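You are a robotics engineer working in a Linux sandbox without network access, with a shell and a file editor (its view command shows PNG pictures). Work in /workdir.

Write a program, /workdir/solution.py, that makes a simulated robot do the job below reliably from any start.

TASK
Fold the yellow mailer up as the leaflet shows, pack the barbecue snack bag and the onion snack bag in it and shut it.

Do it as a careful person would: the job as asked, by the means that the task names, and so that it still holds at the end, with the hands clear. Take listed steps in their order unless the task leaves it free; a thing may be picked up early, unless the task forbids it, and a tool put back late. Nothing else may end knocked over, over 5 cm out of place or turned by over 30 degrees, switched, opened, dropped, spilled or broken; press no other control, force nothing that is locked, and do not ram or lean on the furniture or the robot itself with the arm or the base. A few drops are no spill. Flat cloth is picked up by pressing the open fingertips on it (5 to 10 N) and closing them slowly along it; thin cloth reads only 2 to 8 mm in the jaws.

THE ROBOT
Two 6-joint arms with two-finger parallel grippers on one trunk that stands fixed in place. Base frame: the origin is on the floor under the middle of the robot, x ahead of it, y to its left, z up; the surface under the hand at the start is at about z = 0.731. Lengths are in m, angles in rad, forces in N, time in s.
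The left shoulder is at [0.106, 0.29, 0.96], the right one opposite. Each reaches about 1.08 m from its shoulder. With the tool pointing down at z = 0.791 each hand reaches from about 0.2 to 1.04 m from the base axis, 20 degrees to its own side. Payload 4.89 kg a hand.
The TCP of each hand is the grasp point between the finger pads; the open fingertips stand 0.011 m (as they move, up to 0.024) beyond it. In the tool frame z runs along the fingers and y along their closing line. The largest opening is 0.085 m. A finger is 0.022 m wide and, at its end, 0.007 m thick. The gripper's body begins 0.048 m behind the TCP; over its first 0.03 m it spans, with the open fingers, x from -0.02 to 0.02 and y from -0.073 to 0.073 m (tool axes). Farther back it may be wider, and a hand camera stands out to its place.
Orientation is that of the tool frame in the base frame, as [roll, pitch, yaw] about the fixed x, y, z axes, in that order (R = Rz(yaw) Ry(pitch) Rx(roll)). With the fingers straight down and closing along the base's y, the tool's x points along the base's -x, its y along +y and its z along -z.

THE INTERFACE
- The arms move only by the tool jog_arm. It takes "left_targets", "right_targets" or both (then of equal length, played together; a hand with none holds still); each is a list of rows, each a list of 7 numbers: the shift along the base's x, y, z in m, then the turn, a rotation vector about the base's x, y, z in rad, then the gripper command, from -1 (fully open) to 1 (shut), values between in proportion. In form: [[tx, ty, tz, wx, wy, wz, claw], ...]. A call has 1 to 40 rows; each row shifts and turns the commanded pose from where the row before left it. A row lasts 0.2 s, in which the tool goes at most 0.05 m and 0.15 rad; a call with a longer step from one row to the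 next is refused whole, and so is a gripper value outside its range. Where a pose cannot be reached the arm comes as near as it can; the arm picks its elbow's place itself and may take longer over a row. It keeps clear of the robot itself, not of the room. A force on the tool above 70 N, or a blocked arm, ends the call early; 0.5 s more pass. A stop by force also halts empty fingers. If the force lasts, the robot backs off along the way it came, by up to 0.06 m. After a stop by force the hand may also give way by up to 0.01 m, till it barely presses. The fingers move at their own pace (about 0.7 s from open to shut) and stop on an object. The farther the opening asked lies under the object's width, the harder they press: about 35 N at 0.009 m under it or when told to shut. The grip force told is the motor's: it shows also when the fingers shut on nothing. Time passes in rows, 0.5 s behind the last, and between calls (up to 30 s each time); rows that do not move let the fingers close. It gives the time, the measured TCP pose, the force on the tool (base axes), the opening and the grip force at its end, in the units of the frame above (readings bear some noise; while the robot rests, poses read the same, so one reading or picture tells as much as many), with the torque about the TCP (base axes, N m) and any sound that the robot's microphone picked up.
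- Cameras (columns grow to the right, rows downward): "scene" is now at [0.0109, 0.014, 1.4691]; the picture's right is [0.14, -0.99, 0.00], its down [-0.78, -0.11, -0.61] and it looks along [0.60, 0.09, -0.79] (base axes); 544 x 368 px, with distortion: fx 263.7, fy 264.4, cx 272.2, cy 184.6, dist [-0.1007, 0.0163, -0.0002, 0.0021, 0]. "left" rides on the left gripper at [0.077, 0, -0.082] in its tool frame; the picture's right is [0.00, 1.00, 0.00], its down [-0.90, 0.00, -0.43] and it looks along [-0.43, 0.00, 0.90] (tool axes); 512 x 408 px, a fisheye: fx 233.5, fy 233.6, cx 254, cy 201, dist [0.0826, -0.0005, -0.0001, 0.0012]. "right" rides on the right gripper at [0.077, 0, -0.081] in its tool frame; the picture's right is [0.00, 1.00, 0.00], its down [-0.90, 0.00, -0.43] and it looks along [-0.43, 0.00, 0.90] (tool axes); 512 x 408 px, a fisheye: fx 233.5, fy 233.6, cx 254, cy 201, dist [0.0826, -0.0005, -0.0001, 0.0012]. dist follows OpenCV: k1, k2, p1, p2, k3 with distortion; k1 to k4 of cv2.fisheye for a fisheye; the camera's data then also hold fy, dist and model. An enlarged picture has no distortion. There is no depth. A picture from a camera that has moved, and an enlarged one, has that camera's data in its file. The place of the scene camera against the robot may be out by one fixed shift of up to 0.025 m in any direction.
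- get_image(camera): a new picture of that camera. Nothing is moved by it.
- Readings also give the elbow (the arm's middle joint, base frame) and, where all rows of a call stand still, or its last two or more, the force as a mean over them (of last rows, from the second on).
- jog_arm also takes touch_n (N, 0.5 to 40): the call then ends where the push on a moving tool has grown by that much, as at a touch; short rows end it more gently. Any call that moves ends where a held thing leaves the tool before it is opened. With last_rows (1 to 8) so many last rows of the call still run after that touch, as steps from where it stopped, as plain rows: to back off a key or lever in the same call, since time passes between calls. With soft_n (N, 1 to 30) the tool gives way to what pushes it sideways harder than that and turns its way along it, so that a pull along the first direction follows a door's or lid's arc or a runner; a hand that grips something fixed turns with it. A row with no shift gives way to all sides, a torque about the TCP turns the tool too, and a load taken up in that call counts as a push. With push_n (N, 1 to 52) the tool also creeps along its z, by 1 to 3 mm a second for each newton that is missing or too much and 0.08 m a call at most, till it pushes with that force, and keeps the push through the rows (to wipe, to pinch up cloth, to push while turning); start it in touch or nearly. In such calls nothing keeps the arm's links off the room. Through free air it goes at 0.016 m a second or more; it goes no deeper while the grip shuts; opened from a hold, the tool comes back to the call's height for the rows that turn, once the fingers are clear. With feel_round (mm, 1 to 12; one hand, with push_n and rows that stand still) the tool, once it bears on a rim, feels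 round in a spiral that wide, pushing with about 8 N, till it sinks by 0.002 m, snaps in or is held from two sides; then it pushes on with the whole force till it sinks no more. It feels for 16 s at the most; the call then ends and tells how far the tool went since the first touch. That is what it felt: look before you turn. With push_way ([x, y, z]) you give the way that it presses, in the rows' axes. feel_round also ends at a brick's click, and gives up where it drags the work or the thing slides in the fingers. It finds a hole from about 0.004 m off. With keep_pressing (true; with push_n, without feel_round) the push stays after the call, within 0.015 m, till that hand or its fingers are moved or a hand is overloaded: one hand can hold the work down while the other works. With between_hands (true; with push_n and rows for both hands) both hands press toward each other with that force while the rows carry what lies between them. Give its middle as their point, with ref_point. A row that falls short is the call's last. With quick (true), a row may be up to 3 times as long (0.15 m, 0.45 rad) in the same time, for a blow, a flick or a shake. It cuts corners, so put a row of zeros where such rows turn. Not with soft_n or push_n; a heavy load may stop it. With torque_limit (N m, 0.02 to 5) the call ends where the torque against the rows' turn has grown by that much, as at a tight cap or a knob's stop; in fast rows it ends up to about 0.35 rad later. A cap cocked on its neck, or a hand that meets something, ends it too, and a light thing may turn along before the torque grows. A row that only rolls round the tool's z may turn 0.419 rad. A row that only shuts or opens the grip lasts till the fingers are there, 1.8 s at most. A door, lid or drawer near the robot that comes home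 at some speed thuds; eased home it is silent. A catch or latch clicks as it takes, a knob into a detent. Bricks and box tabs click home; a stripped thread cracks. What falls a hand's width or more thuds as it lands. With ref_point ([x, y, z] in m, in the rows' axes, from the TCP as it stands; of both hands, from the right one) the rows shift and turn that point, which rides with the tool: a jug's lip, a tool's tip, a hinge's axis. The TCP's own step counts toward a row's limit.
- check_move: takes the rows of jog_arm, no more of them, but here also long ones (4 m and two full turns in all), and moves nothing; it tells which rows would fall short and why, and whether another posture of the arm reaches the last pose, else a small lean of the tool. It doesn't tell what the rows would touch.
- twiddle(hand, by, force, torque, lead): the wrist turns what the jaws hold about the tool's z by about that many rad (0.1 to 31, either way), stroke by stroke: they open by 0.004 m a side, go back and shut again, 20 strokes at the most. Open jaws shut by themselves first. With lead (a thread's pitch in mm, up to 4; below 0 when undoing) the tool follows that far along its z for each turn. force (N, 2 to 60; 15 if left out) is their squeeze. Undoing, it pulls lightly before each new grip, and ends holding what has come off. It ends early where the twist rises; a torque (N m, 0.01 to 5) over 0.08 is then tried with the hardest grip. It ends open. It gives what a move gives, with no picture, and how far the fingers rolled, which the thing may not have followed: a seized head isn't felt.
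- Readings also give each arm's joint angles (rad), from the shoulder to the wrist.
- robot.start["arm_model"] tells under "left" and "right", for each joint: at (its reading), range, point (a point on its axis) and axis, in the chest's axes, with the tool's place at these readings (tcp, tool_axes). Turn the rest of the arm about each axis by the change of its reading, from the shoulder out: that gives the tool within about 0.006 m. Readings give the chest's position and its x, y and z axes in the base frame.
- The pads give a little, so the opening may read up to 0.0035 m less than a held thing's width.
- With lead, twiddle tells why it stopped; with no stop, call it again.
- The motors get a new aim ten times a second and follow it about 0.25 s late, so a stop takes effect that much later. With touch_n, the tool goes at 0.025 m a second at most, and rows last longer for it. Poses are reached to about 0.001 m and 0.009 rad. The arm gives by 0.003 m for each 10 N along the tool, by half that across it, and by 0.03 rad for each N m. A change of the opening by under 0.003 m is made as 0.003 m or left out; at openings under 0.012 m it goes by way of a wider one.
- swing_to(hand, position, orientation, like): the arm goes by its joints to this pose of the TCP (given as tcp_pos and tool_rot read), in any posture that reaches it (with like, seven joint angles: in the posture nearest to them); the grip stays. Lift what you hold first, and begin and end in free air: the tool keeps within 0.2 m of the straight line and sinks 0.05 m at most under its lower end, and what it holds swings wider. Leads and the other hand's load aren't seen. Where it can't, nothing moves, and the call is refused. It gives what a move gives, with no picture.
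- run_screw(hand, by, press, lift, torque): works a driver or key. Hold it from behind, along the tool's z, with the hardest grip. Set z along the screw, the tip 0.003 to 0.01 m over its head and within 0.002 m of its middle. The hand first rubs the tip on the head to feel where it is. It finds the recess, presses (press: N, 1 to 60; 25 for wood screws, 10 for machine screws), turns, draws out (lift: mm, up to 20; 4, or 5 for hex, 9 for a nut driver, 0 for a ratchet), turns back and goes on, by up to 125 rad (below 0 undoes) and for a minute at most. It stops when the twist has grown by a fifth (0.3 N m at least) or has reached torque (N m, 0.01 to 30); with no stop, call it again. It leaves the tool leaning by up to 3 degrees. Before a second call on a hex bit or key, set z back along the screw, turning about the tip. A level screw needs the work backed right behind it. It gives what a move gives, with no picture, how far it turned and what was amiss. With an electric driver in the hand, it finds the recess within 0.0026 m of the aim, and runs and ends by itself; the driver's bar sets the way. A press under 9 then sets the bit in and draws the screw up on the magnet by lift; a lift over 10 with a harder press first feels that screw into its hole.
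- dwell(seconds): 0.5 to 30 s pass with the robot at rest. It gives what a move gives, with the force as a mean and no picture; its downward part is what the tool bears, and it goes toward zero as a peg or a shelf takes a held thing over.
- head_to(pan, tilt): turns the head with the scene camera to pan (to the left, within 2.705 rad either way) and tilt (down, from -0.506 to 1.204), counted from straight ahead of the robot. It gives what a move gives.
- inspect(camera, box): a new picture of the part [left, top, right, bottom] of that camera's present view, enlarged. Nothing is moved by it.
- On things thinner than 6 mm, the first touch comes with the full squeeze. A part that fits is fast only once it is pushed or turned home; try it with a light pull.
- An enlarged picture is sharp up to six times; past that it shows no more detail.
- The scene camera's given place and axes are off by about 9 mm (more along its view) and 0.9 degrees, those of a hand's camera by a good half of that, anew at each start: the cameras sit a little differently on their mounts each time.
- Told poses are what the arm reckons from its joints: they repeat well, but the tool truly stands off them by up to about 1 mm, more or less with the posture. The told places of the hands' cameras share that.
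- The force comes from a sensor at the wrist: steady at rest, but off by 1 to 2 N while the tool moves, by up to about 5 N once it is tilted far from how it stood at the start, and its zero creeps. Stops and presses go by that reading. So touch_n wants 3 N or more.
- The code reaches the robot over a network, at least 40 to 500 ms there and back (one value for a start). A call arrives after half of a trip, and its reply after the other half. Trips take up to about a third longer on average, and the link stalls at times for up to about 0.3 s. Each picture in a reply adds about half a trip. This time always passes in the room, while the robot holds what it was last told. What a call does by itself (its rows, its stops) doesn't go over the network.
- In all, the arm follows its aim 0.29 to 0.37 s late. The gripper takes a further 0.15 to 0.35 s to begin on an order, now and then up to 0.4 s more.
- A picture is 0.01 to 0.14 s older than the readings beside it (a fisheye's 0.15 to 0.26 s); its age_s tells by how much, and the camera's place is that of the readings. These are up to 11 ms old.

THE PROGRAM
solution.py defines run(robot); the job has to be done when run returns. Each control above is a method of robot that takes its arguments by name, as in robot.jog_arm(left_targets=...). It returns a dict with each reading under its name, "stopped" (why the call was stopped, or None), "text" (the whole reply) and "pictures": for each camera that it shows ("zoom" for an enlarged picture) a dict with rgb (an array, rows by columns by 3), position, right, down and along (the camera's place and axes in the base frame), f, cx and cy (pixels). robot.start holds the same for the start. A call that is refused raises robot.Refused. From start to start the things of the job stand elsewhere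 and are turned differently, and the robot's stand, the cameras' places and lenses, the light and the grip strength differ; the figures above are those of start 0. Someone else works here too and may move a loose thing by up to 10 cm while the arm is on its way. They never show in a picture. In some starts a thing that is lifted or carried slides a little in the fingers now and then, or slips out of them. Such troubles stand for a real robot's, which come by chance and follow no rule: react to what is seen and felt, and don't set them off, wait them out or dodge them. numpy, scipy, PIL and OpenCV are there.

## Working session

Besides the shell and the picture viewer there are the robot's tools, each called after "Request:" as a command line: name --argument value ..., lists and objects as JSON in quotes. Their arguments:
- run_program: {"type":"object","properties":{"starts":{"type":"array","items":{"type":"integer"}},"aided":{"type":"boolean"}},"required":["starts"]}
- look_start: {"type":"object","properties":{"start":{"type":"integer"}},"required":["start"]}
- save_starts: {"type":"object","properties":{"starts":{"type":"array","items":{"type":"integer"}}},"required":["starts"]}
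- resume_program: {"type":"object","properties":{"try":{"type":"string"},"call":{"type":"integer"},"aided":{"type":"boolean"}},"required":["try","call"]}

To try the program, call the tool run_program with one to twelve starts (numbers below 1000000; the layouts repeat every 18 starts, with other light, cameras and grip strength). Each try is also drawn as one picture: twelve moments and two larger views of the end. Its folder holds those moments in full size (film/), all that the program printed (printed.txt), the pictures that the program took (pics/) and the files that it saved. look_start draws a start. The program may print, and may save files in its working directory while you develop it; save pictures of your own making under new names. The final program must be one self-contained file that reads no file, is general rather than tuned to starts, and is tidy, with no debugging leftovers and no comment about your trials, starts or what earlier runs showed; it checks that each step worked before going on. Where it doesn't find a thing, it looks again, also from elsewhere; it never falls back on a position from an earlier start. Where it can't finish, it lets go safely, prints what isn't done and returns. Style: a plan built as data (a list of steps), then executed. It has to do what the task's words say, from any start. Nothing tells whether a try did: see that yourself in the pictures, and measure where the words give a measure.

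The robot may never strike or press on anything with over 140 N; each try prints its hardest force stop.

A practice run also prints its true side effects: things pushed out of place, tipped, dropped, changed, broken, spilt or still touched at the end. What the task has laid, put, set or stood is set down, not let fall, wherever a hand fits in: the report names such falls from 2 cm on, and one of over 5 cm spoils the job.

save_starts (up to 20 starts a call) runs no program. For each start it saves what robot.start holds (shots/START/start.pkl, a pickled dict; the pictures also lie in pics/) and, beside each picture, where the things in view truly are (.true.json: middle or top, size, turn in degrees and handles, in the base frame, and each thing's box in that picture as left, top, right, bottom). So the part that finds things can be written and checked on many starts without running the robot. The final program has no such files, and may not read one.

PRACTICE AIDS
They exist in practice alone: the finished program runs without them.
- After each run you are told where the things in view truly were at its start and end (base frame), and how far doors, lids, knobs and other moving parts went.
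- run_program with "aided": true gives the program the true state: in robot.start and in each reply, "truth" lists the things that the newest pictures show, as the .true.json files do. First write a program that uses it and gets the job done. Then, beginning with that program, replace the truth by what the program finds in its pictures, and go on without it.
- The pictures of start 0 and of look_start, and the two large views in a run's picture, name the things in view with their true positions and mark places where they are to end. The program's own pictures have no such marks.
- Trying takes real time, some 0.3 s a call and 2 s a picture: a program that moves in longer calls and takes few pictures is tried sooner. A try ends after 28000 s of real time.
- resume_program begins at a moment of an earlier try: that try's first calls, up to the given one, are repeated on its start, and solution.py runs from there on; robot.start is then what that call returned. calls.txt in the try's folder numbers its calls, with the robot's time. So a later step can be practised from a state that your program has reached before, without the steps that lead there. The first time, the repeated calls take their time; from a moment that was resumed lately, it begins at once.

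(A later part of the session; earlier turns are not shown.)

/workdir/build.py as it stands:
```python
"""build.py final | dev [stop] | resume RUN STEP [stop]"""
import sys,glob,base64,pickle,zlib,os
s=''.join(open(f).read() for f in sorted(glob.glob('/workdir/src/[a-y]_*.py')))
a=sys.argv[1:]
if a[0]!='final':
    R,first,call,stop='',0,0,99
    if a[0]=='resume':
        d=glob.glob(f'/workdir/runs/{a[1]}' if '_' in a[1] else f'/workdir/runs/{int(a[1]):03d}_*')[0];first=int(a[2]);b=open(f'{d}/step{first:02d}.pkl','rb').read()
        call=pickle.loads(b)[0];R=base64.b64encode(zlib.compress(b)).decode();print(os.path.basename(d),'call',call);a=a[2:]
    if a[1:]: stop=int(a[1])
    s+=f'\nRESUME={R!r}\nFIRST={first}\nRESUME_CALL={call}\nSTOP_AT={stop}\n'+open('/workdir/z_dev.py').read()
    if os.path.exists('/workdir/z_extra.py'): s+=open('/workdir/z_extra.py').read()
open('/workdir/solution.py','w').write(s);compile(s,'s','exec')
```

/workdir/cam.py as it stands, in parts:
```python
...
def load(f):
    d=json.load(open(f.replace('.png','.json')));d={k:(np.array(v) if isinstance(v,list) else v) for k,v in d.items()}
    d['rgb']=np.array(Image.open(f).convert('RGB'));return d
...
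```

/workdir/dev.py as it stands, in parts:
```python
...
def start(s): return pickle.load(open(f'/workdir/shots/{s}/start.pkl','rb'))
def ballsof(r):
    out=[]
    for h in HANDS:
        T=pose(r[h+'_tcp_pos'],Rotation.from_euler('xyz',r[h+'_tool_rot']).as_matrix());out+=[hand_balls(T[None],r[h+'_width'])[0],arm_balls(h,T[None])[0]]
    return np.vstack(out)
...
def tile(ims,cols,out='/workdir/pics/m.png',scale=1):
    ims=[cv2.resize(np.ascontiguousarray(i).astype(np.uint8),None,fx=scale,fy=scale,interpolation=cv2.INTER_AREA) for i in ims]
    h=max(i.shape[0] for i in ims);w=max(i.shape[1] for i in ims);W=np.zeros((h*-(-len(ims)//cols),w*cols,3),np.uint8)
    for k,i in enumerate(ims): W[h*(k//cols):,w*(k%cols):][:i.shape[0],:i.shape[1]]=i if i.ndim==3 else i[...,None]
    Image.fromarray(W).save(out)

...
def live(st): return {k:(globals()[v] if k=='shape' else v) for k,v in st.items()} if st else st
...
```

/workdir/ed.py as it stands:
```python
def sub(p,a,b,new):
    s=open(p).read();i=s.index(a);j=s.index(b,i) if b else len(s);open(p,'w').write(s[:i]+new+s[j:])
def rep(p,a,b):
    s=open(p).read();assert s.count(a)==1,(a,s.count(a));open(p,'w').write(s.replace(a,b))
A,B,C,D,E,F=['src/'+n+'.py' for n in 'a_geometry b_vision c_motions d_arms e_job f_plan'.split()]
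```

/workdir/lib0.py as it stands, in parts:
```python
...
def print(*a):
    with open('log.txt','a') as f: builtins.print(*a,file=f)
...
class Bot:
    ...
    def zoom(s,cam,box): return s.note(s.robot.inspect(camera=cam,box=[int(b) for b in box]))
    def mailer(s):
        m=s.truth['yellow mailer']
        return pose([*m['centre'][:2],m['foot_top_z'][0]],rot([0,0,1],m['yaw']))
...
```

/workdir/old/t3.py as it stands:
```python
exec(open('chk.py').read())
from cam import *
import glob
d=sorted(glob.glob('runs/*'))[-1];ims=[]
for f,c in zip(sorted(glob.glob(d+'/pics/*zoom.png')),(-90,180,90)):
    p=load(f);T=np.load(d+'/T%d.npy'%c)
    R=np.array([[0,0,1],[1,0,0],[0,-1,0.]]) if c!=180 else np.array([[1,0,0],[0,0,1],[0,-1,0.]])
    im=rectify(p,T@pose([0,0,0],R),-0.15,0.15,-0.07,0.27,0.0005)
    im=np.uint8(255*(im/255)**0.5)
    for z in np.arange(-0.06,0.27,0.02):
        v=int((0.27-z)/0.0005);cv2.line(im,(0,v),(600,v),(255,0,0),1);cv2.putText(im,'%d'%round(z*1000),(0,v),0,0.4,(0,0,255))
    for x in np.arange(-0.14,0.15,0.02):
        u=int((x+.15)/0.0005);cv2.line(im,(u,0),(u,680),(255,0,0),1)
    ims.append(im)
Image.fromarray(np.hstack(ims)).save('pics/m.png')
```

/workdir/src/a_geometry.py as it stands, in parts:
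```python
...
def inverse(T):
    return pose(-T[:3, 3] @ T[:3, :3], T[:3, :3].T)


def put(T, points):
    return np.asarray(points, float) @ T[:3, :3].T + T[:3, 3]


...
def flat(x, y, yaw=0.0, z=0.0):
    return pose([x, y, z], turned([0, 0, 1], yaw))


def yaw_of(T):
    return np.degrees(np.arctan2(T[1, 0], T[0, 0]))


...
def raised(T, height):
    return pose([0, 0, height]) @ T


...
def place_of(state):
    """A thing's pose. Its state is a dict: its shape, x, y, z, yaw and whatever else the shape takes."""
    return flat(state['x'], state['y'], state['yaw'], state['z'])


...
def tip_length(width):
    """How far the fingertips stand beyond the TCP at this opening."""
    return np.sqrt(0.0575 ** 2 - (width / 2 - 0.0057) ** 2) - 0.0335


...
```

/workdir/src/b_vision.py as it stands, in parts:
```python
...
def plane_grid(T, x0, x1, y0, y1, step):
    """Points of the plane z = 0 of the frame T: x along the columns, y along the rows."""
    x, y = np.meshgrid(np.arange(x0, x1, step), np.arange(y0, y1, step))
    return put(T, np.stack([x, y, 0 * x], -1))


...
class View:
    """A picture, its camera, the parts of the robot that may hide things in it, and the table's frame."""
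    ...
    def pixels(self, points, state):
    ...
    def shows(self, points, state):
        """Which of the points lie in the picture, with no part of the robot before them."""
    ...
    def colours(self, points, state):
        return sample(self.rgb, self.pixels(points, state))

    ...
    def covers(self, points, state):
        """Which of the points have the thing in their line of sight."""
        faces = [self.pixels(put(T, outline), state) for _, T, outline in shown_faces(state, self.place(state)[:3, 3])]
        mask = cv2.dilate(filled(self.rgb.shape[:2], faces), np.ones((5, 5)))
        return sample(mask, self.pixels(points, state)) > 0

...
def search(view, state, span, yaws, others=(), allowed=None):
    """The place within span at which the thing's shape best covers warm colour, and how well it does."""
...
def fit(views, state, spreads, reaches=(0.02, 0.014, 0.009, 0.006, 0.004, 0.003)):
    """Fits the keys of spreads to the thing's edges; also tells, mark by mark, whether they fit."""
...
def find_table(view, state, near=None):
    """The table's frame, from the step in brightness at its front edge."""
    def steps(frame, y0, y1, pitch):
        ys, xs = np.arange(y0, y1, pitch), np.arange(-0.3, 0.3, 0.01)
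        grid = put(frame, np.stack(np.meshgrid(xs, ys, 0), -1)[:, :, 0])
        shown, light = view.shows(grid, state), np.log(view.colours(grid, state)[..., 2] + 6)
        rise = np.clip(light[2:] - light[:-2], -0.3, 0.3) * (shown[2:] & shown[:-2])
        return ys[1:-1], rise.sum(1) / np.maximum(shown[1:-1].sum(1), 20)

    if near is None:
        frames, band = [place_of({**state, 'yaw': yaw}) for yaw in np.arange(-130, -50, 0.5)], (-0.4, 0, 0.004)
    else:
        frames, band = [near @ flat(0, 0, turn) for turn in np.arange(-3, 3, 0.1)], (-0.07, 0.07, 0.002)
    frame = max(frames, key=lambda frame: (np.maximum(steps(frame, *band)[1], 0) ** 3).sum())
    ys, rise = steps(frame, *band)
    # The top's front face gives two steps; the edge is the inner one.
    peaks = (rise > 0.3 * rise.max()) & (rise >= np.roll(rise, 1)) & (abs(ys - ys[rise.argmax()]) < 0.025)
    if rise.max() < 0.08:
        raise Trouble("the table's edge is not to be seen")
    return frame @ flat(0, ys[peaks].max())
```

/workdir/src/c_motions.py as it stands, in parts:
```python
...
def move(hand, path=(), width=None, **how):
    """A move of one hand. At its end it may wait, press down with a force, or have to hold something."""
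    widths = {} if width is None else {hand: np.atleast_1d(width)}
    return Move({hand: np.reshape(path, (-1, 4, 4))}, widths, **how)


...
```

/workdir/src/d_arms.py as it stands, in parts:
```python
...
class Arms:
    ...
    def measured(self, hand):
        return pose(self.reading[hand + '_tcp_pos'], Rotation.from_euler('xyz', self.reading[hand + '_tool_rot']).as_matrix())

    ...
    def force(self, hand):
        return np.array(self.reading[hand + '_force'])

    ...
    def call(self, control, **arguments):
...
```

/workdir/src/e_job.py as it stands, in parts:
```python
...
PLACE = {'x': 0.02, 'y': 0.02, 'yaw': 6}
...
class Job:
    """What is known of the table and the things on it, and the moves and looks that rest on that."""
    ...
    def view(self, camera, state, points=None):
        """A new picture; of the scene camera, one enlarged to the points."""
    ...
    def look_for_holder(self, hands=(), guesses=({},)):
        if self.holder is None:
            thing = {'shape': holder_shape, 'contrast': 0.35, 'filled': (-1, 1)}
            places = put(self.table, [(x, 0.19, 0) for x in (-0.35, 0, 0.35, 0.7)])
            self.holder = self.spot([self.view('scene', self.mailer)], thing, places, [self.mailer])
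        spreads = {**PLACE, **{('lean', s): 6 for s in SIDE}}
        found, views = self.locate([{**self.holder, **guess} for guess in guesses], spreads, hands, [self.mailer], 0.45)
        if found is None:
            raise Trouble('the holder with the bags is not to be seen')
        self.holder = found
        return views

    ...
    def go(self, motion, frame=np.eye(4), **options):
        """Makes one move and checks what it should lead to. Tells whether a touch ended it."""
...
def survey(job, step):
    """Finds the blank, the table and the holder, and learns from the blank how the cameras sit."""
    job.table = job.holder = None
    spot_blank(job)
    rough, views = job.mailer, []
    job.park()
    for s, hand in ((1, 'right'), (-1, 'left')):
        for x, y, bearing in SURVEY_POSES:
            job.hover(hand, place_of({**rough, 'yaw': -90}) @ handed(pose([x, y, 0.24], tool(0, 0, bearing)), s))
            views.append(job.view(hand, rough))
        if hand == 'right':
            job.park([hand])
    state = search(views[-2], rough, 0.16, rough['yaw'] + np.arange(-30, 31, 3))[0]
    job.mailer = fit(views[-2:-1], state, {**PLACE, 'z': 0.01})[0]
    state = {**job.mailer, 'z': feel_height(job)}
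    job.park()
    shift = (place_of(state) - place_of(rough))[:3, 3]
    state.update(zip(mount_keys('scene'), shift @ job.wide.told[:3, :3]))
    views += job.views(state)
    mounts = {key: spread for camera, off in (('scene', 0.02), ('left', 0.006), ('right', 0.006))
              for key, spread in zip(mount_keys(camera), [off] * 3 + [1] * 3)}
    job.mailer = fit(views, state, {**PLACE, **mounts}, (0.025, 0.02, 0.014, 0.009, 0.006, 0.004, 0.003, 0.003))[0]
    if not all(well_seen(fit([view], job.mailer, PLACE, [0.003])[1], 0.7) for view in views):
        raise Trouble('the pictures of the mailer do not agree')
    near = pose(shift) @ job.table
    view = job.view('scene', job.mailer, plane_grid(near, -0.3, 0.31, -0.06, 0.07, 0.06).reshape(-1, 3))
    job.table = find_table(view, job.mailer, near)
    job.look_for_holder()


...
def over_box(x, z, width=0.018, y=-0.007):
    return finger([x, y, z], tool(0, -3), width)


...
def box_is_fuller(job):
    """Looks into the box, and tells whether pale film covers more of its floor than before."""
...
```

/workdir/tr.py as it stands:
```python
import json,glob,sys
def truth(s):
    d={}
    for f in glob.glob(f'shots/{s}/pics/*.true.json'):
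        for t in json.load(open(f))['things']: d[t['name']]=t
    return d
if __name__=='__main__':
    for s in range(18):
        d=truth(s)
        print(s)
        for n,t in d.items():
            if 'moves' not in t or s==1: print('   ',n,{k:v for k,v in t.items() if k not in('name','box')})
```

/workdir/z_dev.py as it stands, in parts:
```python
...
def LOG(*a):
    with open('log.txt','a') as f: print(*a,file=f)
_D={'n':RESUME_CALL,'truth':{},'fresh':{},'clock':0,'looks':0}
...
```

View /workdir/pics/m.png

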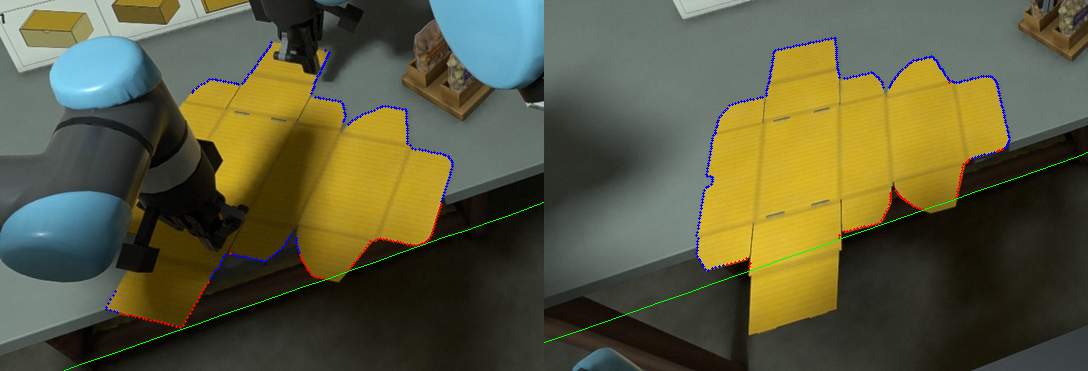

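```bash
cd /workdir && cat > /tmp/a.py <<'E'
exec(open('/workdir/dev.py').read())
ims=[np.array(Image.open(f'runs/053_start28/pics/{n}.png').convert('RGB')) for n in ('001_scene','028_zoom')]
tile(ims,2)
E
python3 /tmp/a.py; ls shots | tr '\n' ' '; cat cam.py | head -40; cat t3.py | head -50
```

```text
0 1 10 11 12 13 14 15 16 17 2 3 4 5 6 7 8 9 import numpy as np, json, cv2
from PIL import Image
def load(f):
    d=json.load(open(f.replace('.png','.json')));d={k:(np.array(v) if isinstance(v,list) else v) for k,v in d.items()}
    d['rgb']=np.array(Image.open(f).convert('RGB'));return d
def project(pic,P):
    d=np.asarray(P,float)-pic['position']
    x,y,z=d@pic['right'],d@pic['down'],d@pic['along']
    k=pic.get('dist');m=pic.get('model')
    if m=='fisheye':
        r=np.hypot(x,y)+1e-12;t=np.arctan2(r,z)
        s=t*(1+k[0]*t**2+k[1]*t**4+k[2]*t**6+k[3]*t**8)/r;x,y=x*s,y*s
    else:
        x,y=x/z,y/z
        if m=='radial':
            r2=x*x+y*y;s=1+k[0]*r2+k[1]*r2**2+k[4]*r2**3
            x,y=x*s+2*k[2]*x*y+k[3]*(r2+2*x*x),y*s+k[2]*(r2+2*y*y)+2*k[3]*x*y
    return np.stack([pic['cx']+pic['f']*x,pic['cy']+pic.get('fy',pic['f'])*y],-1)
def rectify(pic,M,x0,x1,y0,y1,res=0.0005,z=0.0):
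    X,Y=np.meshgrid(np.arange(x0,x1,res),np.arange(y1,y0,-res))
    P=np.stack([X,Y,X*0+z],-1)@M[:3,:3].T+M[:3,3]
    uv=project(pic,P).astype(np.float32)
    return cv2.remap(pic['rgb'],uv[...,0],uv[...,1],cv2.INTER_CUBIC)
exec(open('dev.py').read())
from scipy.optimize import least_squares
P=pickle.load(open(glob.glob('runs/045*/probe.pkl')[0],'rb'))
H={}
for Ts,t in P:
    m=re.search(r'\(row (\d+): ([^;)]*).*?short by ([\d.]+)',t)
    if m and int(m[1])>3: H.setdefault(m[2][:7] if 'joint' in m[2] else m[2][-5:],[]).append(pose([min(.01,float(m[3])),0,0])@Ts[int(m[1])-1])
print({k:len(v) for k,v in H.items()})
for k,v in H.items():
    if 'joint' in k: print(k,np.percentile(joint_room('right',np.array(v)),[0,10,50,90,100]))
Lb=body_balls('left',pose([0.45,0.8,1.1],tool(0,0,180))[None])[0];Bo=body_balls('right',np.array(H['r arm']))
print('other',np.sort((np.linalg.norm(Bo[:,:,None,:3]-Lb[:,:3],axis=-1)-Bo[:,:,None,3]-Lb[:,3]).min((1,2))).round(3))
Bb=body_balls('right',np.array(H[' body']))[:,12:]
im=np.full((600,1200,3),255,np.uint8)
for b in Bb:
    for x,y,z,r in b:
        if abs(y)<0.45: cv2.circle(im,(int(100+x*1000),int(600-(z-0.7)*1000)),int(r*1000),(0,0,255) if abs(y)>.12 else (255,0,0),1)
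        if abs(z-.96)<.05: cv2.circle(im,(int(750+x*600),int(300-y*600)),int(r*600),(0,0,255),1)
tile([im],1,scale=.8)
def sd(p):
    q=np.maximum(abs(Bb[...,:3]-[0,0,p[3]])-[p[0],0.42,p[2]],0);return (np.linalg.norm(q,axis=-1)-Bb[...,3]).min(1)-p[1]
r=least_squares(sd,[0.1,0.02,0.08,0.96],loss='soft_l1',f_scale=.005);print(r.x,np.percentile(sd(r.x),[0,5,25,50,75,95,100]))
Ts=np.array(H[' body']);F=body_balls('right',Ts);W=F[:,18:]
own=(np.linalg.norm(W[:,:,None,:3]-F[:,None,:7,:3],axis=-1)-W[:,:,None,3]-F[:,None,:7,3]).min((1,2))
def cyl(W,top=0.96): return (np.linalg.norm(np.stack([W[...,0]-0.06,abs(W[...,1])-0.42,np.maximum(W[...,2]-top,0)],-1),axis=-1)-W[...,3]-0.075).min(1)
c=cyl(F[:,12:]);g=np.minimum(own,c);print(np.sort((g*1000).round()).astype(int))
im=np.full((600,1200,3),255,np.uint8)
for b in F[g>0.025][:,10:]:
    for x,y,z,r in b:
        cv2.circle(im,(int(200+x*1000),int(600-(z-0.7)*1000)),int(r*1000),(0,0,255) if abs(y)>.12 else (255,0,0),1)
        cv2.circle(im,(int(850+x*600),int(300-y*600)),int(r*600),(0,0,255) if z<1 else (0,150,0),1)
tile([im],1,scale=.7)
U=F[g>0.031][:,4:]
def parts(p,U):
    beam=(np.hypot(np.maximum(U[...,0]-p[0],0),np.maximum(U[...,2]-p[1],0))-U[...,3]).min(1)
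    mast=(np.hypot(U[...,0]-p[2],U[...,1])-U[...,3]-p[3]).min(1)
    head=(np.linalg.norm(U[...,:3]-[p[4],0,p[5]],axis=-1)-U[...,3]-p[6]).min(1)
    return np.array([beam,mast,head])
rng=np.random.default_rng(0);best=min((least_squares(lambda p:parts(p,U).min(0),np.array([.13,.8,-.12,.05,0,1.47,.08])+rng.normal(0,.03,7),loss='soft_l1',f_scale=.005) for _ in range(40)),key=lambda r:r.cost)
print(best.x);print((parts(best.x,U).min(0)*1000).round(),parts(best.x,U).argmin(0));print(parts(best.x,F[:,4:]).min(1))
print('own',np.sort(own[own<c]*1000).round()[:45],'cyl',np.sort(c[c<own]*1000).round()[:70])
for n,call in((10,75),(14,72)):
    L=[l for l in looks(f'044_start{n}') if l['n']<call][-1];M=place_of(L['found'])
    ms=on_side(-1,raise_back)[0]({});X=body_balls('right',M@np.vstack([m.paths['right'] for m in ms[:3]]))
    print(n,(parts(best.x,X[:,4:])*1000).round()[0],(cyl(X[:,12:])*1000).round())
print('----')
def parts(p,U):
    beam=(np.hypot(np.maximum(U[...,0]-p[0],0),np.maximum(U[...,2]-p[1],0))-U[...,3]-p[4]).min(1)
    mast=(np.hypot(np.maximum(U[...,0]-p[2],0),np.maximum(abs(U[...,1])-p[3],0))-U[...,3]-p[5]).min(1)
    return np.array([beam,mast])
```

View /workdir/pics/m.png

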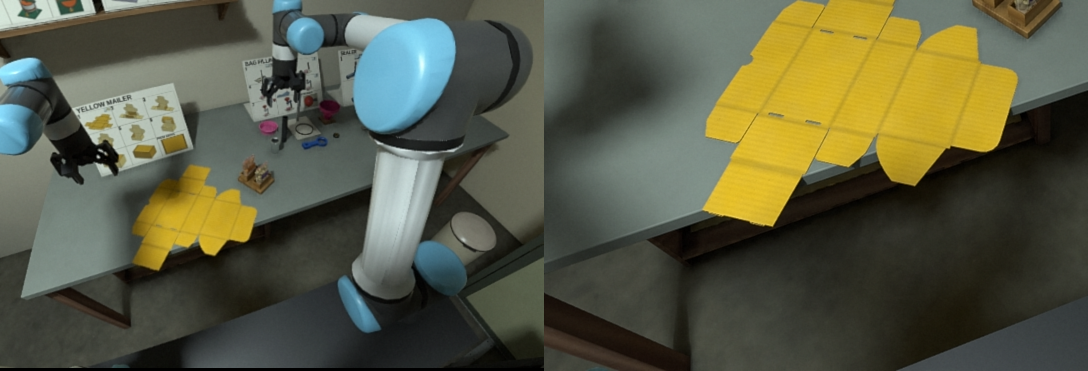

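Request:
save_starts --starts '[28,46,64,82,100,101,102,103,104,105,106,107,108,109,110,111,112,113,114,115]'

```text
shots/28: start.pkl, pics/000_scene.true.json, pics/000_right.true.json, pics/000_left.true.json
shots/46: start.pkl, pics/000_scene.true.json, pics/000_right.true.json, pics/000_left.true.json
shots/64: start.pkl, pics/000_scene.true.json, pics/000_right.true.json, pics/000_left.true.json
shots/82: start.pkl, pics/000_scene.true.json, pics/000_right.true.json, pics/000_left.true.json
shots/100: start.pkl, pics/000_scene.true.json, pics/000_right.true.json, pics/000_left.true.json
shots/101: start.pkl, pics/000_scene.true.json, pics/000_right.true.json, pics/000_left.true.json
shots/102: start.pkl, pics/000_scene.true.json, pics/000_right.true.json, pics/000_left.true.json
shots/103: start.pkl, pics/000_scene.true.json, pics/000_right.true.json, pics/000_left.true.json
shots/104: start.pkl, pics/000_scene.true.json, pics/000_right.true.json, pics/000_left.true.json
shots/105: start.pkl, pics/000_scene.true.json, pics/000_right.true.json, pics/000_left.true.json
shots/106: start.pkl, pics/000_scene.true.json, pics/000_right.true.json, pics/000_left.true.json
shots/107: start.pkl, pics/000_scene.true.json, pics/000_right.true.json, pics/000_left.true.json
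shots/108: start.pkl, pics/000_scene.true.json, pics/000_right.true.json, pics/000_left.true.json
shots/109: start.pkl, pics/000_scene.true.json, pics/000_right.true.json, pics/000_left.true.json
shots/110: start.pkl, pics/000_scene.true.json, pics/000_right.true.json, pics/000_left.true.json
shots/111: start.pkl, pics/000_scene.true.json, pics/000_right.true.json, pics/000_left.true.json
shots/112: start.pkl, pics/000_scene.true.json, pics/000_right.true.json, pics/000_left.true.json
shots/113: start.pkl, pics/000_scene.true.json, pics/000_right.true.json, pics/000_left.true.json
shots/114: start.pkl, pics/000_scene.true.json, pics/000_right.true.json, pics/000_left.true.json
shots/115: start.pkl, pics/000_scene.true.json, pics/000_right.true.json, pics/000_left.true.json
```

```bash
cd /workdir && cat tr.py; python3 - <<'E'
import json
t=json.load(open('/workdir/shots/10/pics/000_scene.true.json'))
print([x['name'] for x in (t['things'] if isinstance(t,dict) else t)])
E
```

```text
import json,glob,sys
def truth(s):
    d={}
    for f in glob.glob(f'shots/{s}/pics/*.true.json'):
        for t in json.load(open(f))['things']: d[t['name']]=t
    return d
if __name__=='__main__':
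    for s in range(18):
        d=truth(s)
        print(s)
        for n,t in d.items():
            if 'moves' not in t or s==1: print('   ',n,{k:v for k,v in t.items() if k not in('name','box')})
['yellow mailer', 'barbecue snack bag', 'yellow mailer inside', 'onion snack bag', 'wooden bag holder', 'yellow mailer right front ear', 'yellow mailer tuck flap', 'yellow mailer left lid wing', 'bag spout', 'yellow mailer front wall', 'yellow mailer right outer wall', 'yellow mailer right wall top', 'yellow mailer right inner wall', 'yellow mailer lid', 'spacer sleeve', 'yellow mailer left back ear']
```

```bash
cd /workdir && cat > /tmp/e.py <<'E'
exec(open('ed.py').read())
sub(B,"    def steps(frame, y0, y1, pitch):","    if near is None:","""    def steps(frame, y0, y1, pitch):
        ys, xs = np.arange(y0, y1, pitch), np.arange(-0.42, 0.42, 0.01)
        grid = put(frame, np.stack(np.meshgrid(xs, ys, 0), -1)[:, :, 0])
        shown = view.shows(grid, state) & ~view.covers(grid, state)
        light, paired = np.log(view.colours(grid, state)[..., 2] + 30), shown[2:] & shown[:-2]
        rise = np.clip(light[2:] - light[:-2], -0.3, 0.3) * paired
        return ys[1:-1], rise.sum(1) / np.maximum(paired.sum(1), 25)

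""")
rep(E,"plane_grid(near, -0.3, 0.31, -0.06, 0.07, 0.06)","plane_grid(near, -0.42, 0.43, -0.06, 0.07, 0.06)")
E
python3 /tmp/e.py; cat > t9.py <<'E'
exec(open('/workdir/dev.py').read())
from multiprocessing import Pool
def one(s):
    r=start(s);v=View('scene',r['pictures']['scene'],ballsof(r))
    guess = {'shape': mailer_shape, 'contrast': 0.7, 'x': 0.65, 'y': 0.05, 'z': 0.731, 'yaw': 0}
    f,sc=search(v,guess,0.55,range(-180,180,5));m=fit([v],f,PLACE)[0]
    try: T=find_table(v,m)
    except Trouble as e: return s,sc,None,None
    T2=find_table(v,m,T)
    im=v.rgb.astype(np.uint8).copy()
    cv2.polylines(im,[v.pixels(put(T2,[(x,0,0) for x in np.linspace(-.5,.5,40)]),m).round().astype(np.int32)],False,(0,255,0),1)
    t=truth(s)['yellow mailer']['centre'];E=Es[s%18]
    return s,sc,[1000*(put(inverse(X),place_of(m)[:3,3])[1]-put(inverse(E),t)[1]) for X in(T,T2)]+[yaw_of(T)-yaw_of(E),yaw_of(T2)-yaw_of(E)],im
import os
R=Pool(6).map(one,sorted(int(x) for x in os.listdir('shots')))
for s,sc,e,_ in R: print(s,s%18,round(sc,2),e and np.round(e,1))
E
nproc; time python3 t9.py
```

```text
2
0 0 0.92 [ 2.3  0.3  0.  -0.2]
1 1 0.9 [-2.3 -0.3  0.5  0.5]
2 2 0.89 [-9.6 -9.6  0.  -0.1]
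3 3 0.85 [-1.7 -3.7 -0.5 -0.4]
4 4 0.9 [-2.3 -4.3  0.   0.3]
5 5 0.86 [-1.7  0.3  0.  -0.1]
6 6 0.87 [-2.3 -2.3 -0.5 -0.7]
7 7 0.88 [-2.2 -2.2 -1.  -0.8]
8 8 0.89 [ 1.8 -0.2  0.5  0.3]
9 9 0.9 [ 2.6  0.6 -1.5 -1.2]
10 10 0.82 [-1.9 -1.9  1.   1.1]
11 11 0.86 [ 1.5  1.5 -1.  -1. ]
12 12 0.87 [-2.  -2.   0.   0.2]
13 13 0.88 [-1.8 -3.8  0.   0.2]
14 14 0.92 [10.3  2.3 -1.  -0.7]
15 15 0.92 [-2.1 -2.1 -0.5 -0.3]
16 16 0.84 [-1.6 -3.6  0.   0.2]
17 17 0.92 [ 2.1  0.1 -0.5 -0.3]
28 10 0.8 [2.1 0.1 1.  0.9]
46 10 0.83 [-1.9 -1.9  0.5  0.6]
64 10 0.81 [-1.9 -1.9  0.  -0.2]
82 10 0.82 [-5.9 -3.9  0.5  0.3]
100 10 0.76 [-13.9 -15.9  -0.5  -0.5]
101 11 0.9 [-6.5 -6.5  0.5  0.7]
102 12 0.84 [-2.  -2.   0.5  0.7]
103 13 0.91 [-1.8 -3.8  0.  -0.2]
104 14 0.94 [2.3 0.3 0.  0.3]
105 15 0.91 [-2.1 -2.1 -0.5 -0.5]
106 16 0.83 [-9.6 -7.6  0.   0.1]
107 17 0.89 [-1.9 -3.9 -1.  -1. ]
108 0 0.9 [2.3 2.3 0.5 0.4]
109 1 0.89 [ 1.7  1.7 -1.  -0.9]
110 2 0.94 [-5.6 -5.6 -0.5 -0.5]
111 3 0.89 [-1.7 -1.7  1.   0.8]
112 4 0.9 [-2.3 -2.3  0.   0.1]
113 5 0.86 [-101.5 -103.5    0.     0.2]
114 6 0.86 [-2.2 -4.2 -1.  -1. ]
115 7 0.89 [-2.2 -0.2 -1.  -0.8]
real	0m33.215s
user	1m3.052s
sys	0m0.558s
```

```bash
cd /workdir && sed -i 's/^R=Pool(6).map(one,.*/R=Pool(2).map(one,[int(x) for x in sys.argv[1:]] or sorted(int(x) for x in os.listdir("shots")))/' t9.py && echo 'if sys.argv[1:]: tile([r[3] for r in R],2)' >> t9.py && python3 t9.py 113 100 2 106
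```

```text
113 5 0.86 [-101.5 -103.5    0.     0.2]
100 10 0.76 [-13.9 -15.9  -0.5  -0.5]
2 2 0.89 [-9.6 -9.6  0.  -0.1]
106 16 0.83 [-9.6 -7.6  0.   0.1]
```

View /workdir/pics/m.png

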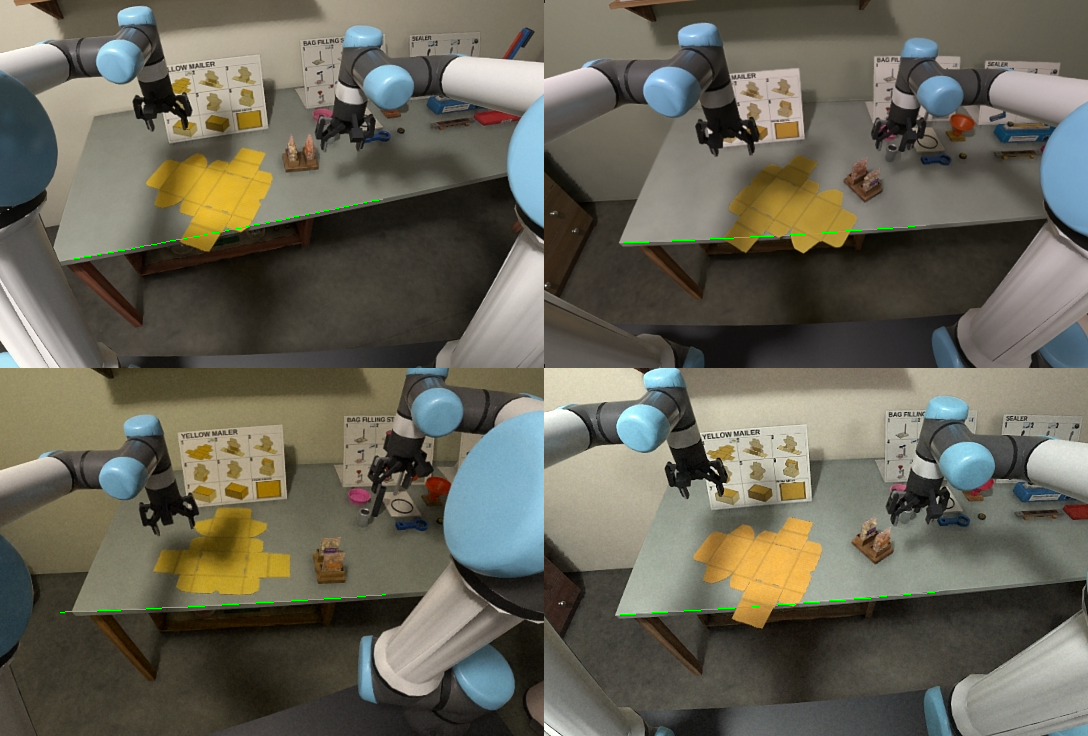

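```bash
cd /workdir && python3 - <<'E'
from tr import truth
for s in (5,113,10,100,28,46,64,82,2,110,16,106):
    t=truth(s);print(s,t['yellow mailer']['centre'],t['yellow mailer']['yaw'],t['wooden bag holder']['centre'],t['wooden bag holder']['yaw'])
E
```

```text
5 [0.576, 0.213, 0.733] -23.0 [0.711, -0.052, 0.756] 5.0
113 [0.693, 0.134, 0.729] -23.0 [0.828, -0.131, 0.752] 5.0
10 [0.619, 0.138, 0.738] 148.0 [0.653, -0.193, 0.761] 123.0
100 [0.619, 0.138, 0.733] 148.0 [0.653, -0.193, 0.756] 123.0
28 [0.619, 0.138, 0.73] 148.0 [0.653, -0.194, 0.753] 123.0
46 [0.619, 0.138, 0.728] 148.0 [0.653, -0.194, 0.751] 123.0
64 [0.619, 0.138, 0.732] 148.0 [0.653, -0.194, 0.755] 123.0
82 [0.619, 0.138, 0.738] 148.0 [0.653, -0.194, 0.761] 123.0
2 [0.688, -0.054, 0.733] -110.0 [0.554, -0.392, 0.756] -105.0
110 [0.688, -0.054, 0.739] -110.0 [0.554, -0.392, 0.762] -105.0
16 [0.621, 0.063, 0.723] -23.0 [0.667, -0.275, 0.746] -58.0
106 [0.621, 0.063, 0.725] -23.0 [0.667, -0.275, 0.748] -58.0
```

```bash
cd /workdir && cat > t10.py <<'E'
exec(open('/workdir/dev.py').read())
import os
for d in sorted(glob.glob('runs/0[45]*')):
    if not os.path.exists(d+'/step00.pkl') or not os.path.exists(d+'/step01.pkl'): continue
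    try: n,keep,w,*_=pickle.load(open(d+'/step01.pkl','rb'))
    except Exception as e: continue
    m=live(keep['mailer']);s=int(d.split('start')[1]);z=sorted(glob.glob(d+'/pics/*zoom.png'))[1]
    v=View('scene',load(z),np.zeros((0,4)));E=Es[s%18]
    T=find_table(v,m,flat(E[0,3],E[1,3],yaw_of(E),m['z']))
    print(d,[round(1000*(put(inverse(X),place_of(m)[:3,3])[1]-put(inverse(E),place_of(m)[:3,3])[1])) for X in(keep['table'],T)],[round(yaw_of(X)-yaw_of(E),1) for X in (keep['table'],T)])
E
python3 t10.py
```

```text
runs/042_start13 [-1, 0] [np.float64(0.3), np.float64(0.3)]
runs/042_start4 [1, 0] [np.float64(-0.1), np.float64(-0.1)]
runs/044_start10 [48, -2] [np.float64(0.2), np.float64(0.2)]
runs/044_start14 [3, 2] [np.float64(0.1), np.float64(-0.1)]
runs/046_start0 [-1, 0] [np.float64(-0.6), np.float64(-0.5)]
runs/046_start10 [48, -2] [np.float64(0.2), np.float64(0.2)]
runs/046_start14 [3, 2] [np.float64(0.0), np.float64(0.2)]
runs/046_start17 [-2, -2] [np.float64(-0.4), np.float64(-0.5)]
runs/046_start3 [-1, 0] [np.float64(0.3), np.float64(0.2)]
runs/046_start8 [-3, -2] [np.float64(0.2), np.float64(0.3)]
runs/049_start0 [-1, 0] [np.float64(-0.6), np.float64(-0.4)]
runs/049_start3 [-1, -2] [np.float64(0.2), np.float64(0.2)]
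runs/050_start18 [0, 0] [np.float64(-0.5), np.float64(-0.5)]Traceback (most recent call last):
  File "/workdir/t10.py", line 9, in <module>
    T=find_table(v,m,flat(E[0,3],E[1,3],yaw_of(E),m['z']))
  File "/workdir/src/b_vision.py", line 286, in find_table
    raise Trouble("the table's edge is not to be seen")
Trouble: the table's edge is not to be seen
```

```bash
cd /workdir && sed -i "s/T=find_table(v,m,flat(E\[0,3\],E\[1,3\],yaw_of(E),m\['z'\]))/T=find_table(v,m,keep['table'])/; s/\[round(yaw_of(X)-yaw_of(E),1)/[round(float(yaw_of(X)-yaw_of(E)),1)/" t10.py && python3 t10.py | tail -12; cat dry2.py dry.sh
```

```text
runs/046_start3 [-1, -1] [0.3, 0.3]
runs/046_start8 [-3, -3] [0.2, 0.2]
runs/049_start0 [-1, -1] [-0.6, -0.5]
runs/049_start3 [-1, -1] [0.2, 0.2]
runs/050_start18 [0, 0] [-0.5, -0.5]
runs/050_start21 [198, 198] [0.4, 0.4]
runs/050_start25 [1, 1] [-0.5, -0.6]
runs/050_start27 [-150, -150] [-0.7, -0.7]
runs/050_start29 [0, 0] [-0.3, -0.3]
runs/050_start30 [-1, -1] [0.2, 0.2]
runs/053_start28 [56, -2] [0.3, 0.3]
runs/053_start39 [0, 0] [0.2, 0.2]
exec(open('dev.py').read())
import functools,traceback
from scipy.spatial import cKDTree
c=open('chk.py').read();reach=tip_length;exec(c[c.index('def grid'):c.index('def clear')])
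@functools.lru_cache(None)
def cloud(w): return np.vstack(list(gripper(w).values()))[::4]
class Fake:
    Refused=KeyError
    def __init__(s,n):
        s.start=start(n);s.r={k:v for k,v in s.start.items() if k!='pictures'};s.t=0;s.n=n;s.low={}
        s.T={h:pose(s.r[h+'_tcp_pos'],Rotation.from_euler('xyz',s.r[h+'_tool_rot']).as_matrix()) for h in HANDS}
    def jog_arm(s,left_targets=None,right_targets=None,**k):
        J=s.job;tr={};ws={};N=len(left_targets or right_targets);s.t+=N*.2+.8
        for h,rows in zip(HANDS,(left_targets,right_targets)):
            tr[h]=[];ws[h]=[]
            for q in rows or [None]*N:
                if q: s.T[h]=pose(s.T[h][:3,3]+q[:3],Rotation.from_rotvec(q[3:6]).as_matrix()@s.T[h][:3,:3]);s.r[h+'_width']=round((1-q[6])*.0425,3)
                tr[h].append(s.T[h]);ws[h].append(round(min(.085,s.r[h+'_width']),3))
            tr[h]=np.array(tr[h]);s.r[h+'_tcp_pos']=s.T[h][:3,3];s.r[h+'_tool_rot']=Rotation.from_matrix(s.T[h][:3,:3]).as_euler('xyz')
        def note(what,v,lim):
            if v<lim: key=(s.tag,what);s.low[key]=min(s.low.get(key,9),v)
        B={h:np.hstack([arm_balls(h,tr[h]),hand_balls(tr[h],max(ws[h]))]) for h in HANDS}
        D=np.linalg.norm(B['left'][:,:,None,:3]-B['right'][:,None,:,:3],axis=-1)-B['left'][:,:,None,3]-B['right'][:,None,:,3];note('arms%d/%d'%np.unravel_index(D.argmin(),D.shape)[1:],D.min(),0.025)
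        for h,rows in zip(HANDS,(left_targets,right_targets)):
            if not rows: continue
            note(h[0]+' joint',joint_room(h,tr[h]).min(),0.012);note(h[0]+' trunk',trunk_room(B[h]),0.015)
            if min(trunk_room(B[h]),joint_room(h,tr[h]).min())>0.012: note(h[0]+' room',s.room(h,tr[h]),0.012) if 'take_from' not in s.tag and 'grip_g' not in s.tag else 0
            fast=[i for i,q in enumerate(rows) if np.linalg.norm(q[:3])>0.025 and i%2==0]
            sh=mailer_shape(J.mailer)
            for i in fast:
                P=put(tr[h][i],cloud(ws[h][i]));A=B[h][i][12:27]
                if rows[i][2]<=0: note(h[0]+' floor',P[:,2].min()-J.mailer['z'],0.02)
                if s.free:
                  for n,(T,o,_) in sh.items():
                    q=put(inverse(T),P);q=q[abs(q[:,2])<0.02]
                    if len(q): note(h[0]+'/'+n,polydist(q,o).min(),0.008)
                    note(h[0]+' arm/'+n,(polydist(put(inverse(T),A[:,:3]),o)-A[:,3]).min(),0.005)
        s.r.update(text='',stopped='touch' if 'touch_n' in k else None,right_gripper_force=10);return dict(s.r)
go0=Job.go
def go(job,m,frame=np.eye(4),**o):
    st=traceback.extract_stack();names=[f.name for f in st];R=job.arms.robot
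    R.tag=R.step.replace('the ','').replace('fold ','')[:14]+':'+[n for n in names if n not in('go','carry')][-1]+(str(R.k) if 'act' in names else '');R.free='park' in names or 'first,' in st[-2].line or 'over_box(0.1' in st[-3:][0].line
    return go0(job,m._replace(press=0,holds=False),frame,**o)
Job.go=go
act0=Job.act
def act(job,m): job.arms.robot.k+=1;act0(job,m)
Job.act=act
Job.look=Job.look_for_holder=lambda *a,**k:[None]
def meas(job,g): job.mailer={**job.mailer,**{n:np.mean(v)-2 for n,v in g.items()}};job.arms.clicks+=1;return True
Job.measure=meas
name_pockets=lambda job,v:setattr(job,'pockets',{'barbecue':1,'onion':-1})
for f in('drag_by_wall','slide_blank'):
    def w(job,goal,f0=globals()[f]):
        r=f0(job,goal);G=inverse(job.table)@r;job.arms.robot.pl.append('%.2f,%.2f,%d'%(put(inverse(job.table),place_of(job.holder)[:3,3])[0]-G[0,3],G[1,3],round(yaw_of(G))));return r
    globals()[f]=w
for n in map(int,sys.argv[1:]) if sys.argv[1:] else range(18):
    R=Fake(n);J=R.job=Job(R);t=truth(n)['wooden bag holder'];R.pl=[];R.room=J.room
    J.table=Es[n];J.mailer=dict(res[n],shape=mailer_shape);J.holder=dict(res[n],shape=holder_shape,x=t['centre'][0],y=t['centre'][1],yaw=t['yaw'],filled=(-1,1))
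    t0=time.time()
    try:
        R.step='survey';R.k=0;J.park()
        for s, hand in ((1, 'right'), (-1, 'left')):
            for x, y, bearing in SURVEY_POSES: J.hover(hand, place_of({**J.mailer, 'yaw': -90})@handed(pose([x, y, 0.24], tool(0, 0, bearing)), s))
            J.park([hand])
        for st in PLAN[1:]: R.step=st.name;R.k=0;perform(J,st);R.pl.append('|')
    except Trouble as e: print('TROUBLE',R.tag,e)
    print(n,'%ds'%R.t,'cpu %d'%(time.time()-t0),' '.join(R.pl));print('    ','; '.join('%s %s %d'%(*k,v*1000) for k,v in R.low.items()))
#!/bin/bash
export OMP_NUM_THREADS=1 OPENBLAS_NUM_THREADS=1
(python3 dry2.py 0 1 2 3 4 5 6 7 8 > /tmp/a.txt 2>&1 & python3 dry2.py 9 10 11 12 13 14 15 16 17 > /tmp/b.txt 2>&1; wait); cat /tmp/a.txt /tmp/b.txt | grep -v '^ *$' | sed 's/ the / /g' | cut -c1-${1:-500}
```

```bash
cd /workdir && ls runs/053_start39 | grep -v look; sed -n '/## step 9/,/## step 11/p' runs/053_start39/log.txt | cut -c1-260; grep -n -E '^ *(2[5-9][0-9]|30[0-3])\b' runs/053_start39/calls.txt | cut -c1-200
```

```text
calls.txt
film
film.png
log.txt
pics
printed.txt
solution.py
step00.pkl
step01.pkl
step02.pkl
step03.pkl
step04.pkl
step05.pkl
step06.pkl
step07.pkl
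step08.pkl
step09.pkl
step10.pkl
step11.pkl
step110.pkl
step12.pkl
step13.pkl
step14.pkl
## step 9 pack the barbecue snack bag call 246 t=501
  look 248 t=506 mailer  219/221 moved 1.3 err 0.7 -0.3 0.9 yaw 0.5 back=90
     jump 251 yellow [-0.019 -0.089  0.   ] to [0.679, 0.141, 0.723] -87.0 0 ['perform', 'bring', 'shift_mailer', 'drag_by_wall']
  look 255 t=518 mailer  310/310 moved 2.6 err 1.4 0.1 0.9 yaw 0.0 back=90
  look 260 t=525 holder  161/196 168/181 moved 3.4 err -0.3 1.5 0.9 yaw 0.1 ('lean', -1)=-2 ('lean', 1)=4
     jump 266 barbec [0.001 0.    0.119] to [0.601, -0.313, 0.908] -88.0 2 ['perform', 'pack', 'take_from_holder', 'carry']
     jump 267 barbec [ 0.062  0.399 -0.021] to [0.663, 0.086, 0.887] -177.0 4 ['pack', 'lay_over', 'carry_to_box', 'carry']
  look 270 t=542 mailer  274/278 248/253 moved 1.0 err 0.4 0.1 0.9 yaw 0.1 back=90 | back=89 front=89 Ltop=89 RbackE=90 RfrontE=90 Rinner=90 Router=90 Rtop=89
     jump 271 barbec [ 0.012  0.001 -0.03 ] to [0.675, 0.086, 0.857] -177.0 4 ['perform', 'pack', 'lay_over', 'carry']
     jump 272 barbec [-0.001  0.    -0.083] to [0.674, 0.086, 0.774] -177.0 2 ['perform', 'pack', 'lay_over', 'carry']
     jump 273 barbec [ 0.     0.033 -0.013] to [0.674, 0.119, 0.761] -174.0 49 ['perform', 'perform', 'pack', 'lay_over']
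     jump 274 barbec [ 0.     0.009 -0.024] to [0.674, 0.128, 0.737] -177.0 90 ['perform', 'perform', 'pack', 'lay_over']
  look 279 t=557 mailer  257/268 172/172 moved 1.5 err 0.7 -0.1 0.9 yaw 0.1 back=89 | back=89 front=89 LfrontE=90 Linner=91 Ltop=89 RfrontE=90 Rinner=90 Rtop=89
## step 10 pack the onion snack bag call 280 t=562
  look 285 t=568 holder  171/196 180/189 moved 0.5 err -0.0 1.7 0.9 yaw -0.0 ('lean', -1)=-2 ('lean', 1)=4
     jump 290 onion  [0.    0.    0.121] to [0.662, -0.31, 0.91] -88.0 3 ['perform', 'pack', 'take_from_holder', 'carry']
     jump 291 onion  [ 0.     0.417 -0.14 ] to [0.662, 0.107, 0.77] -177.0 78 ['pack', 'lay_over', 'carry_to_box', 'carry']
     > 291 F [0.6, 1.1] w 0.036 0.0172 heard: thud stopped in row 16 (right hand): the held thing left the tool; the commanded pose is now the measured one
TROUBLE 292 the bag has slipped out ['pack', 'lay_over', 'carry_to_box', 'carry']
## step 10 pack the onion snack bag call 294 t=589
  look 298 t=594 mailer  256/265 163/163 moved 0.7 err -0.1 -0.3 0.9 yaw 0.3 back=89 | back=89 front=89 LfrontE=90 Linner=91 Ltop=89 RfrontE=90 Rinner=90 Rtop=89
## step 11 fold the right wing in call 299 t=599
250:250 509.2 s jog_arm
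251:251 511.4 s jog_arm
252:252 513.4 s jog_arm
253:253 514.5 s jog_arm
254:254 518.4 s jog_arm
255:255 518.5 s inspect
256:256 520.2 s jog_arm
257:257 523.8 s jog_arm
258:258 524.9 s dwell
259:259 525.0 s inspect
260:260 525.1 s get_image
261:261 526.6 s jog_arm
262:262 529.5 s jog_arm
263:263 531.3 s jog_arm
264:264 533.0 s jog_arm
265:265 534.6 s jog_arm
266:266 537.4 s jog_arm
267:267 541.0 s jog_arm
268:268 542.1 s dwell
269:269 542.2 s inspect
270:270 542.3 s get_image
271:271 543.9 s jog_arm
272:272 548.2 s jog_arm
273:273 551.4 s jog_arm
274:274 553.5 s jog_arm
275:275 555.3 s jog_arm
276:276 556.2 s jog_arm
277:277 557.3 s dwell
278:278 557.4 s inspect
279:279 557.6 s get_image
280:280 561.7 s jog_arm
281:281 563.3 s jog_arm
282:282 566.8 s jog_arm
283:283 567.9 s dwell
284:284 568.0 s inspect
285:285 568.1 s get_image
286:286 569.5 s jog_arm
287:287 572.5 s jog_arm
288:288 574.4 s jog_arm
289:289 575.9 s jog_arm
290:290 577.9 s jog_arm
291:291 581.7 s jog_arm
292:292 583.2 s jog_arm
293:293 585.3 s jog_arm
294:294 589.3 s jog_arm
295:295 593.4 s jog_arm
296:296 594.5 s dwell
297:297 594.5 s inspect
298:298 594.7 s get_image
299:299 598.8 s jog_arm
300:300 602.0 s jog_arm
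301:301 602.1 s inspect
302:302 603.8 s jog_arm
303:303 606.1 s jog_arm
```

```bash
cd /workdir && cat > z_extra.py <<'E'
def bagpos(job,n='onion snack bag'):
    job.arms.call('get_image',camera='right')
    t=_D['truth'][n];M=place_of(job.mailer)
    return put(inverse(M),t['centre']),round((t['yaw']-job.mailer['yaw']+90)%180-90),t.get('tilt')
def show(job,tag):
    a=job.arms;M=place_of(job.mailer);w=a.reading['right_width']
    b=bagpos(job)
    LOG(tag,'tip',(1000*put(inverse(M)@a.measured('right'),[0,0,tip_length(w)])).round(),'w',w,'G',a.reading['right_gripper_force'],'F',a.force('right'),'bag',(1000*b[0]).round(),*b[1:])
def _run0(robot):
    job=Job(robot)
    box_is_fuller(job);M=place_of(job.mailer)
    show(job,'start');(x,y,z),*_=bagpos(job)
    job.go(move('right',over_box(x,0.09,0.085,y),0.085),M)
    job.go(move('right',over_box(x,0.01,0.085,y),speed=0.025),M,touch_n=4);show(job,'down')
    for w in np.arange(0.08,0.04,-0.005):
        job.go(move('right',width=w,wait=0.4));show(job,'close')
        if job.arms.reading['right_gripper_force']>6: break
    T=job.arms.aim['right']
    job.go(move('right',raised(T,0.015),speed=0.03));show(job,'lift')
    job.go(move('right',T,speed=0.03));show(job,'lower')
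    job.go(move('right',width=0.085,wait=0.4))
    job.go(move('right',raised(T,0.1)));show(job,'end')
E
python3 build.py resume 053_start39 110
```

```text
053_start39 call 294
```

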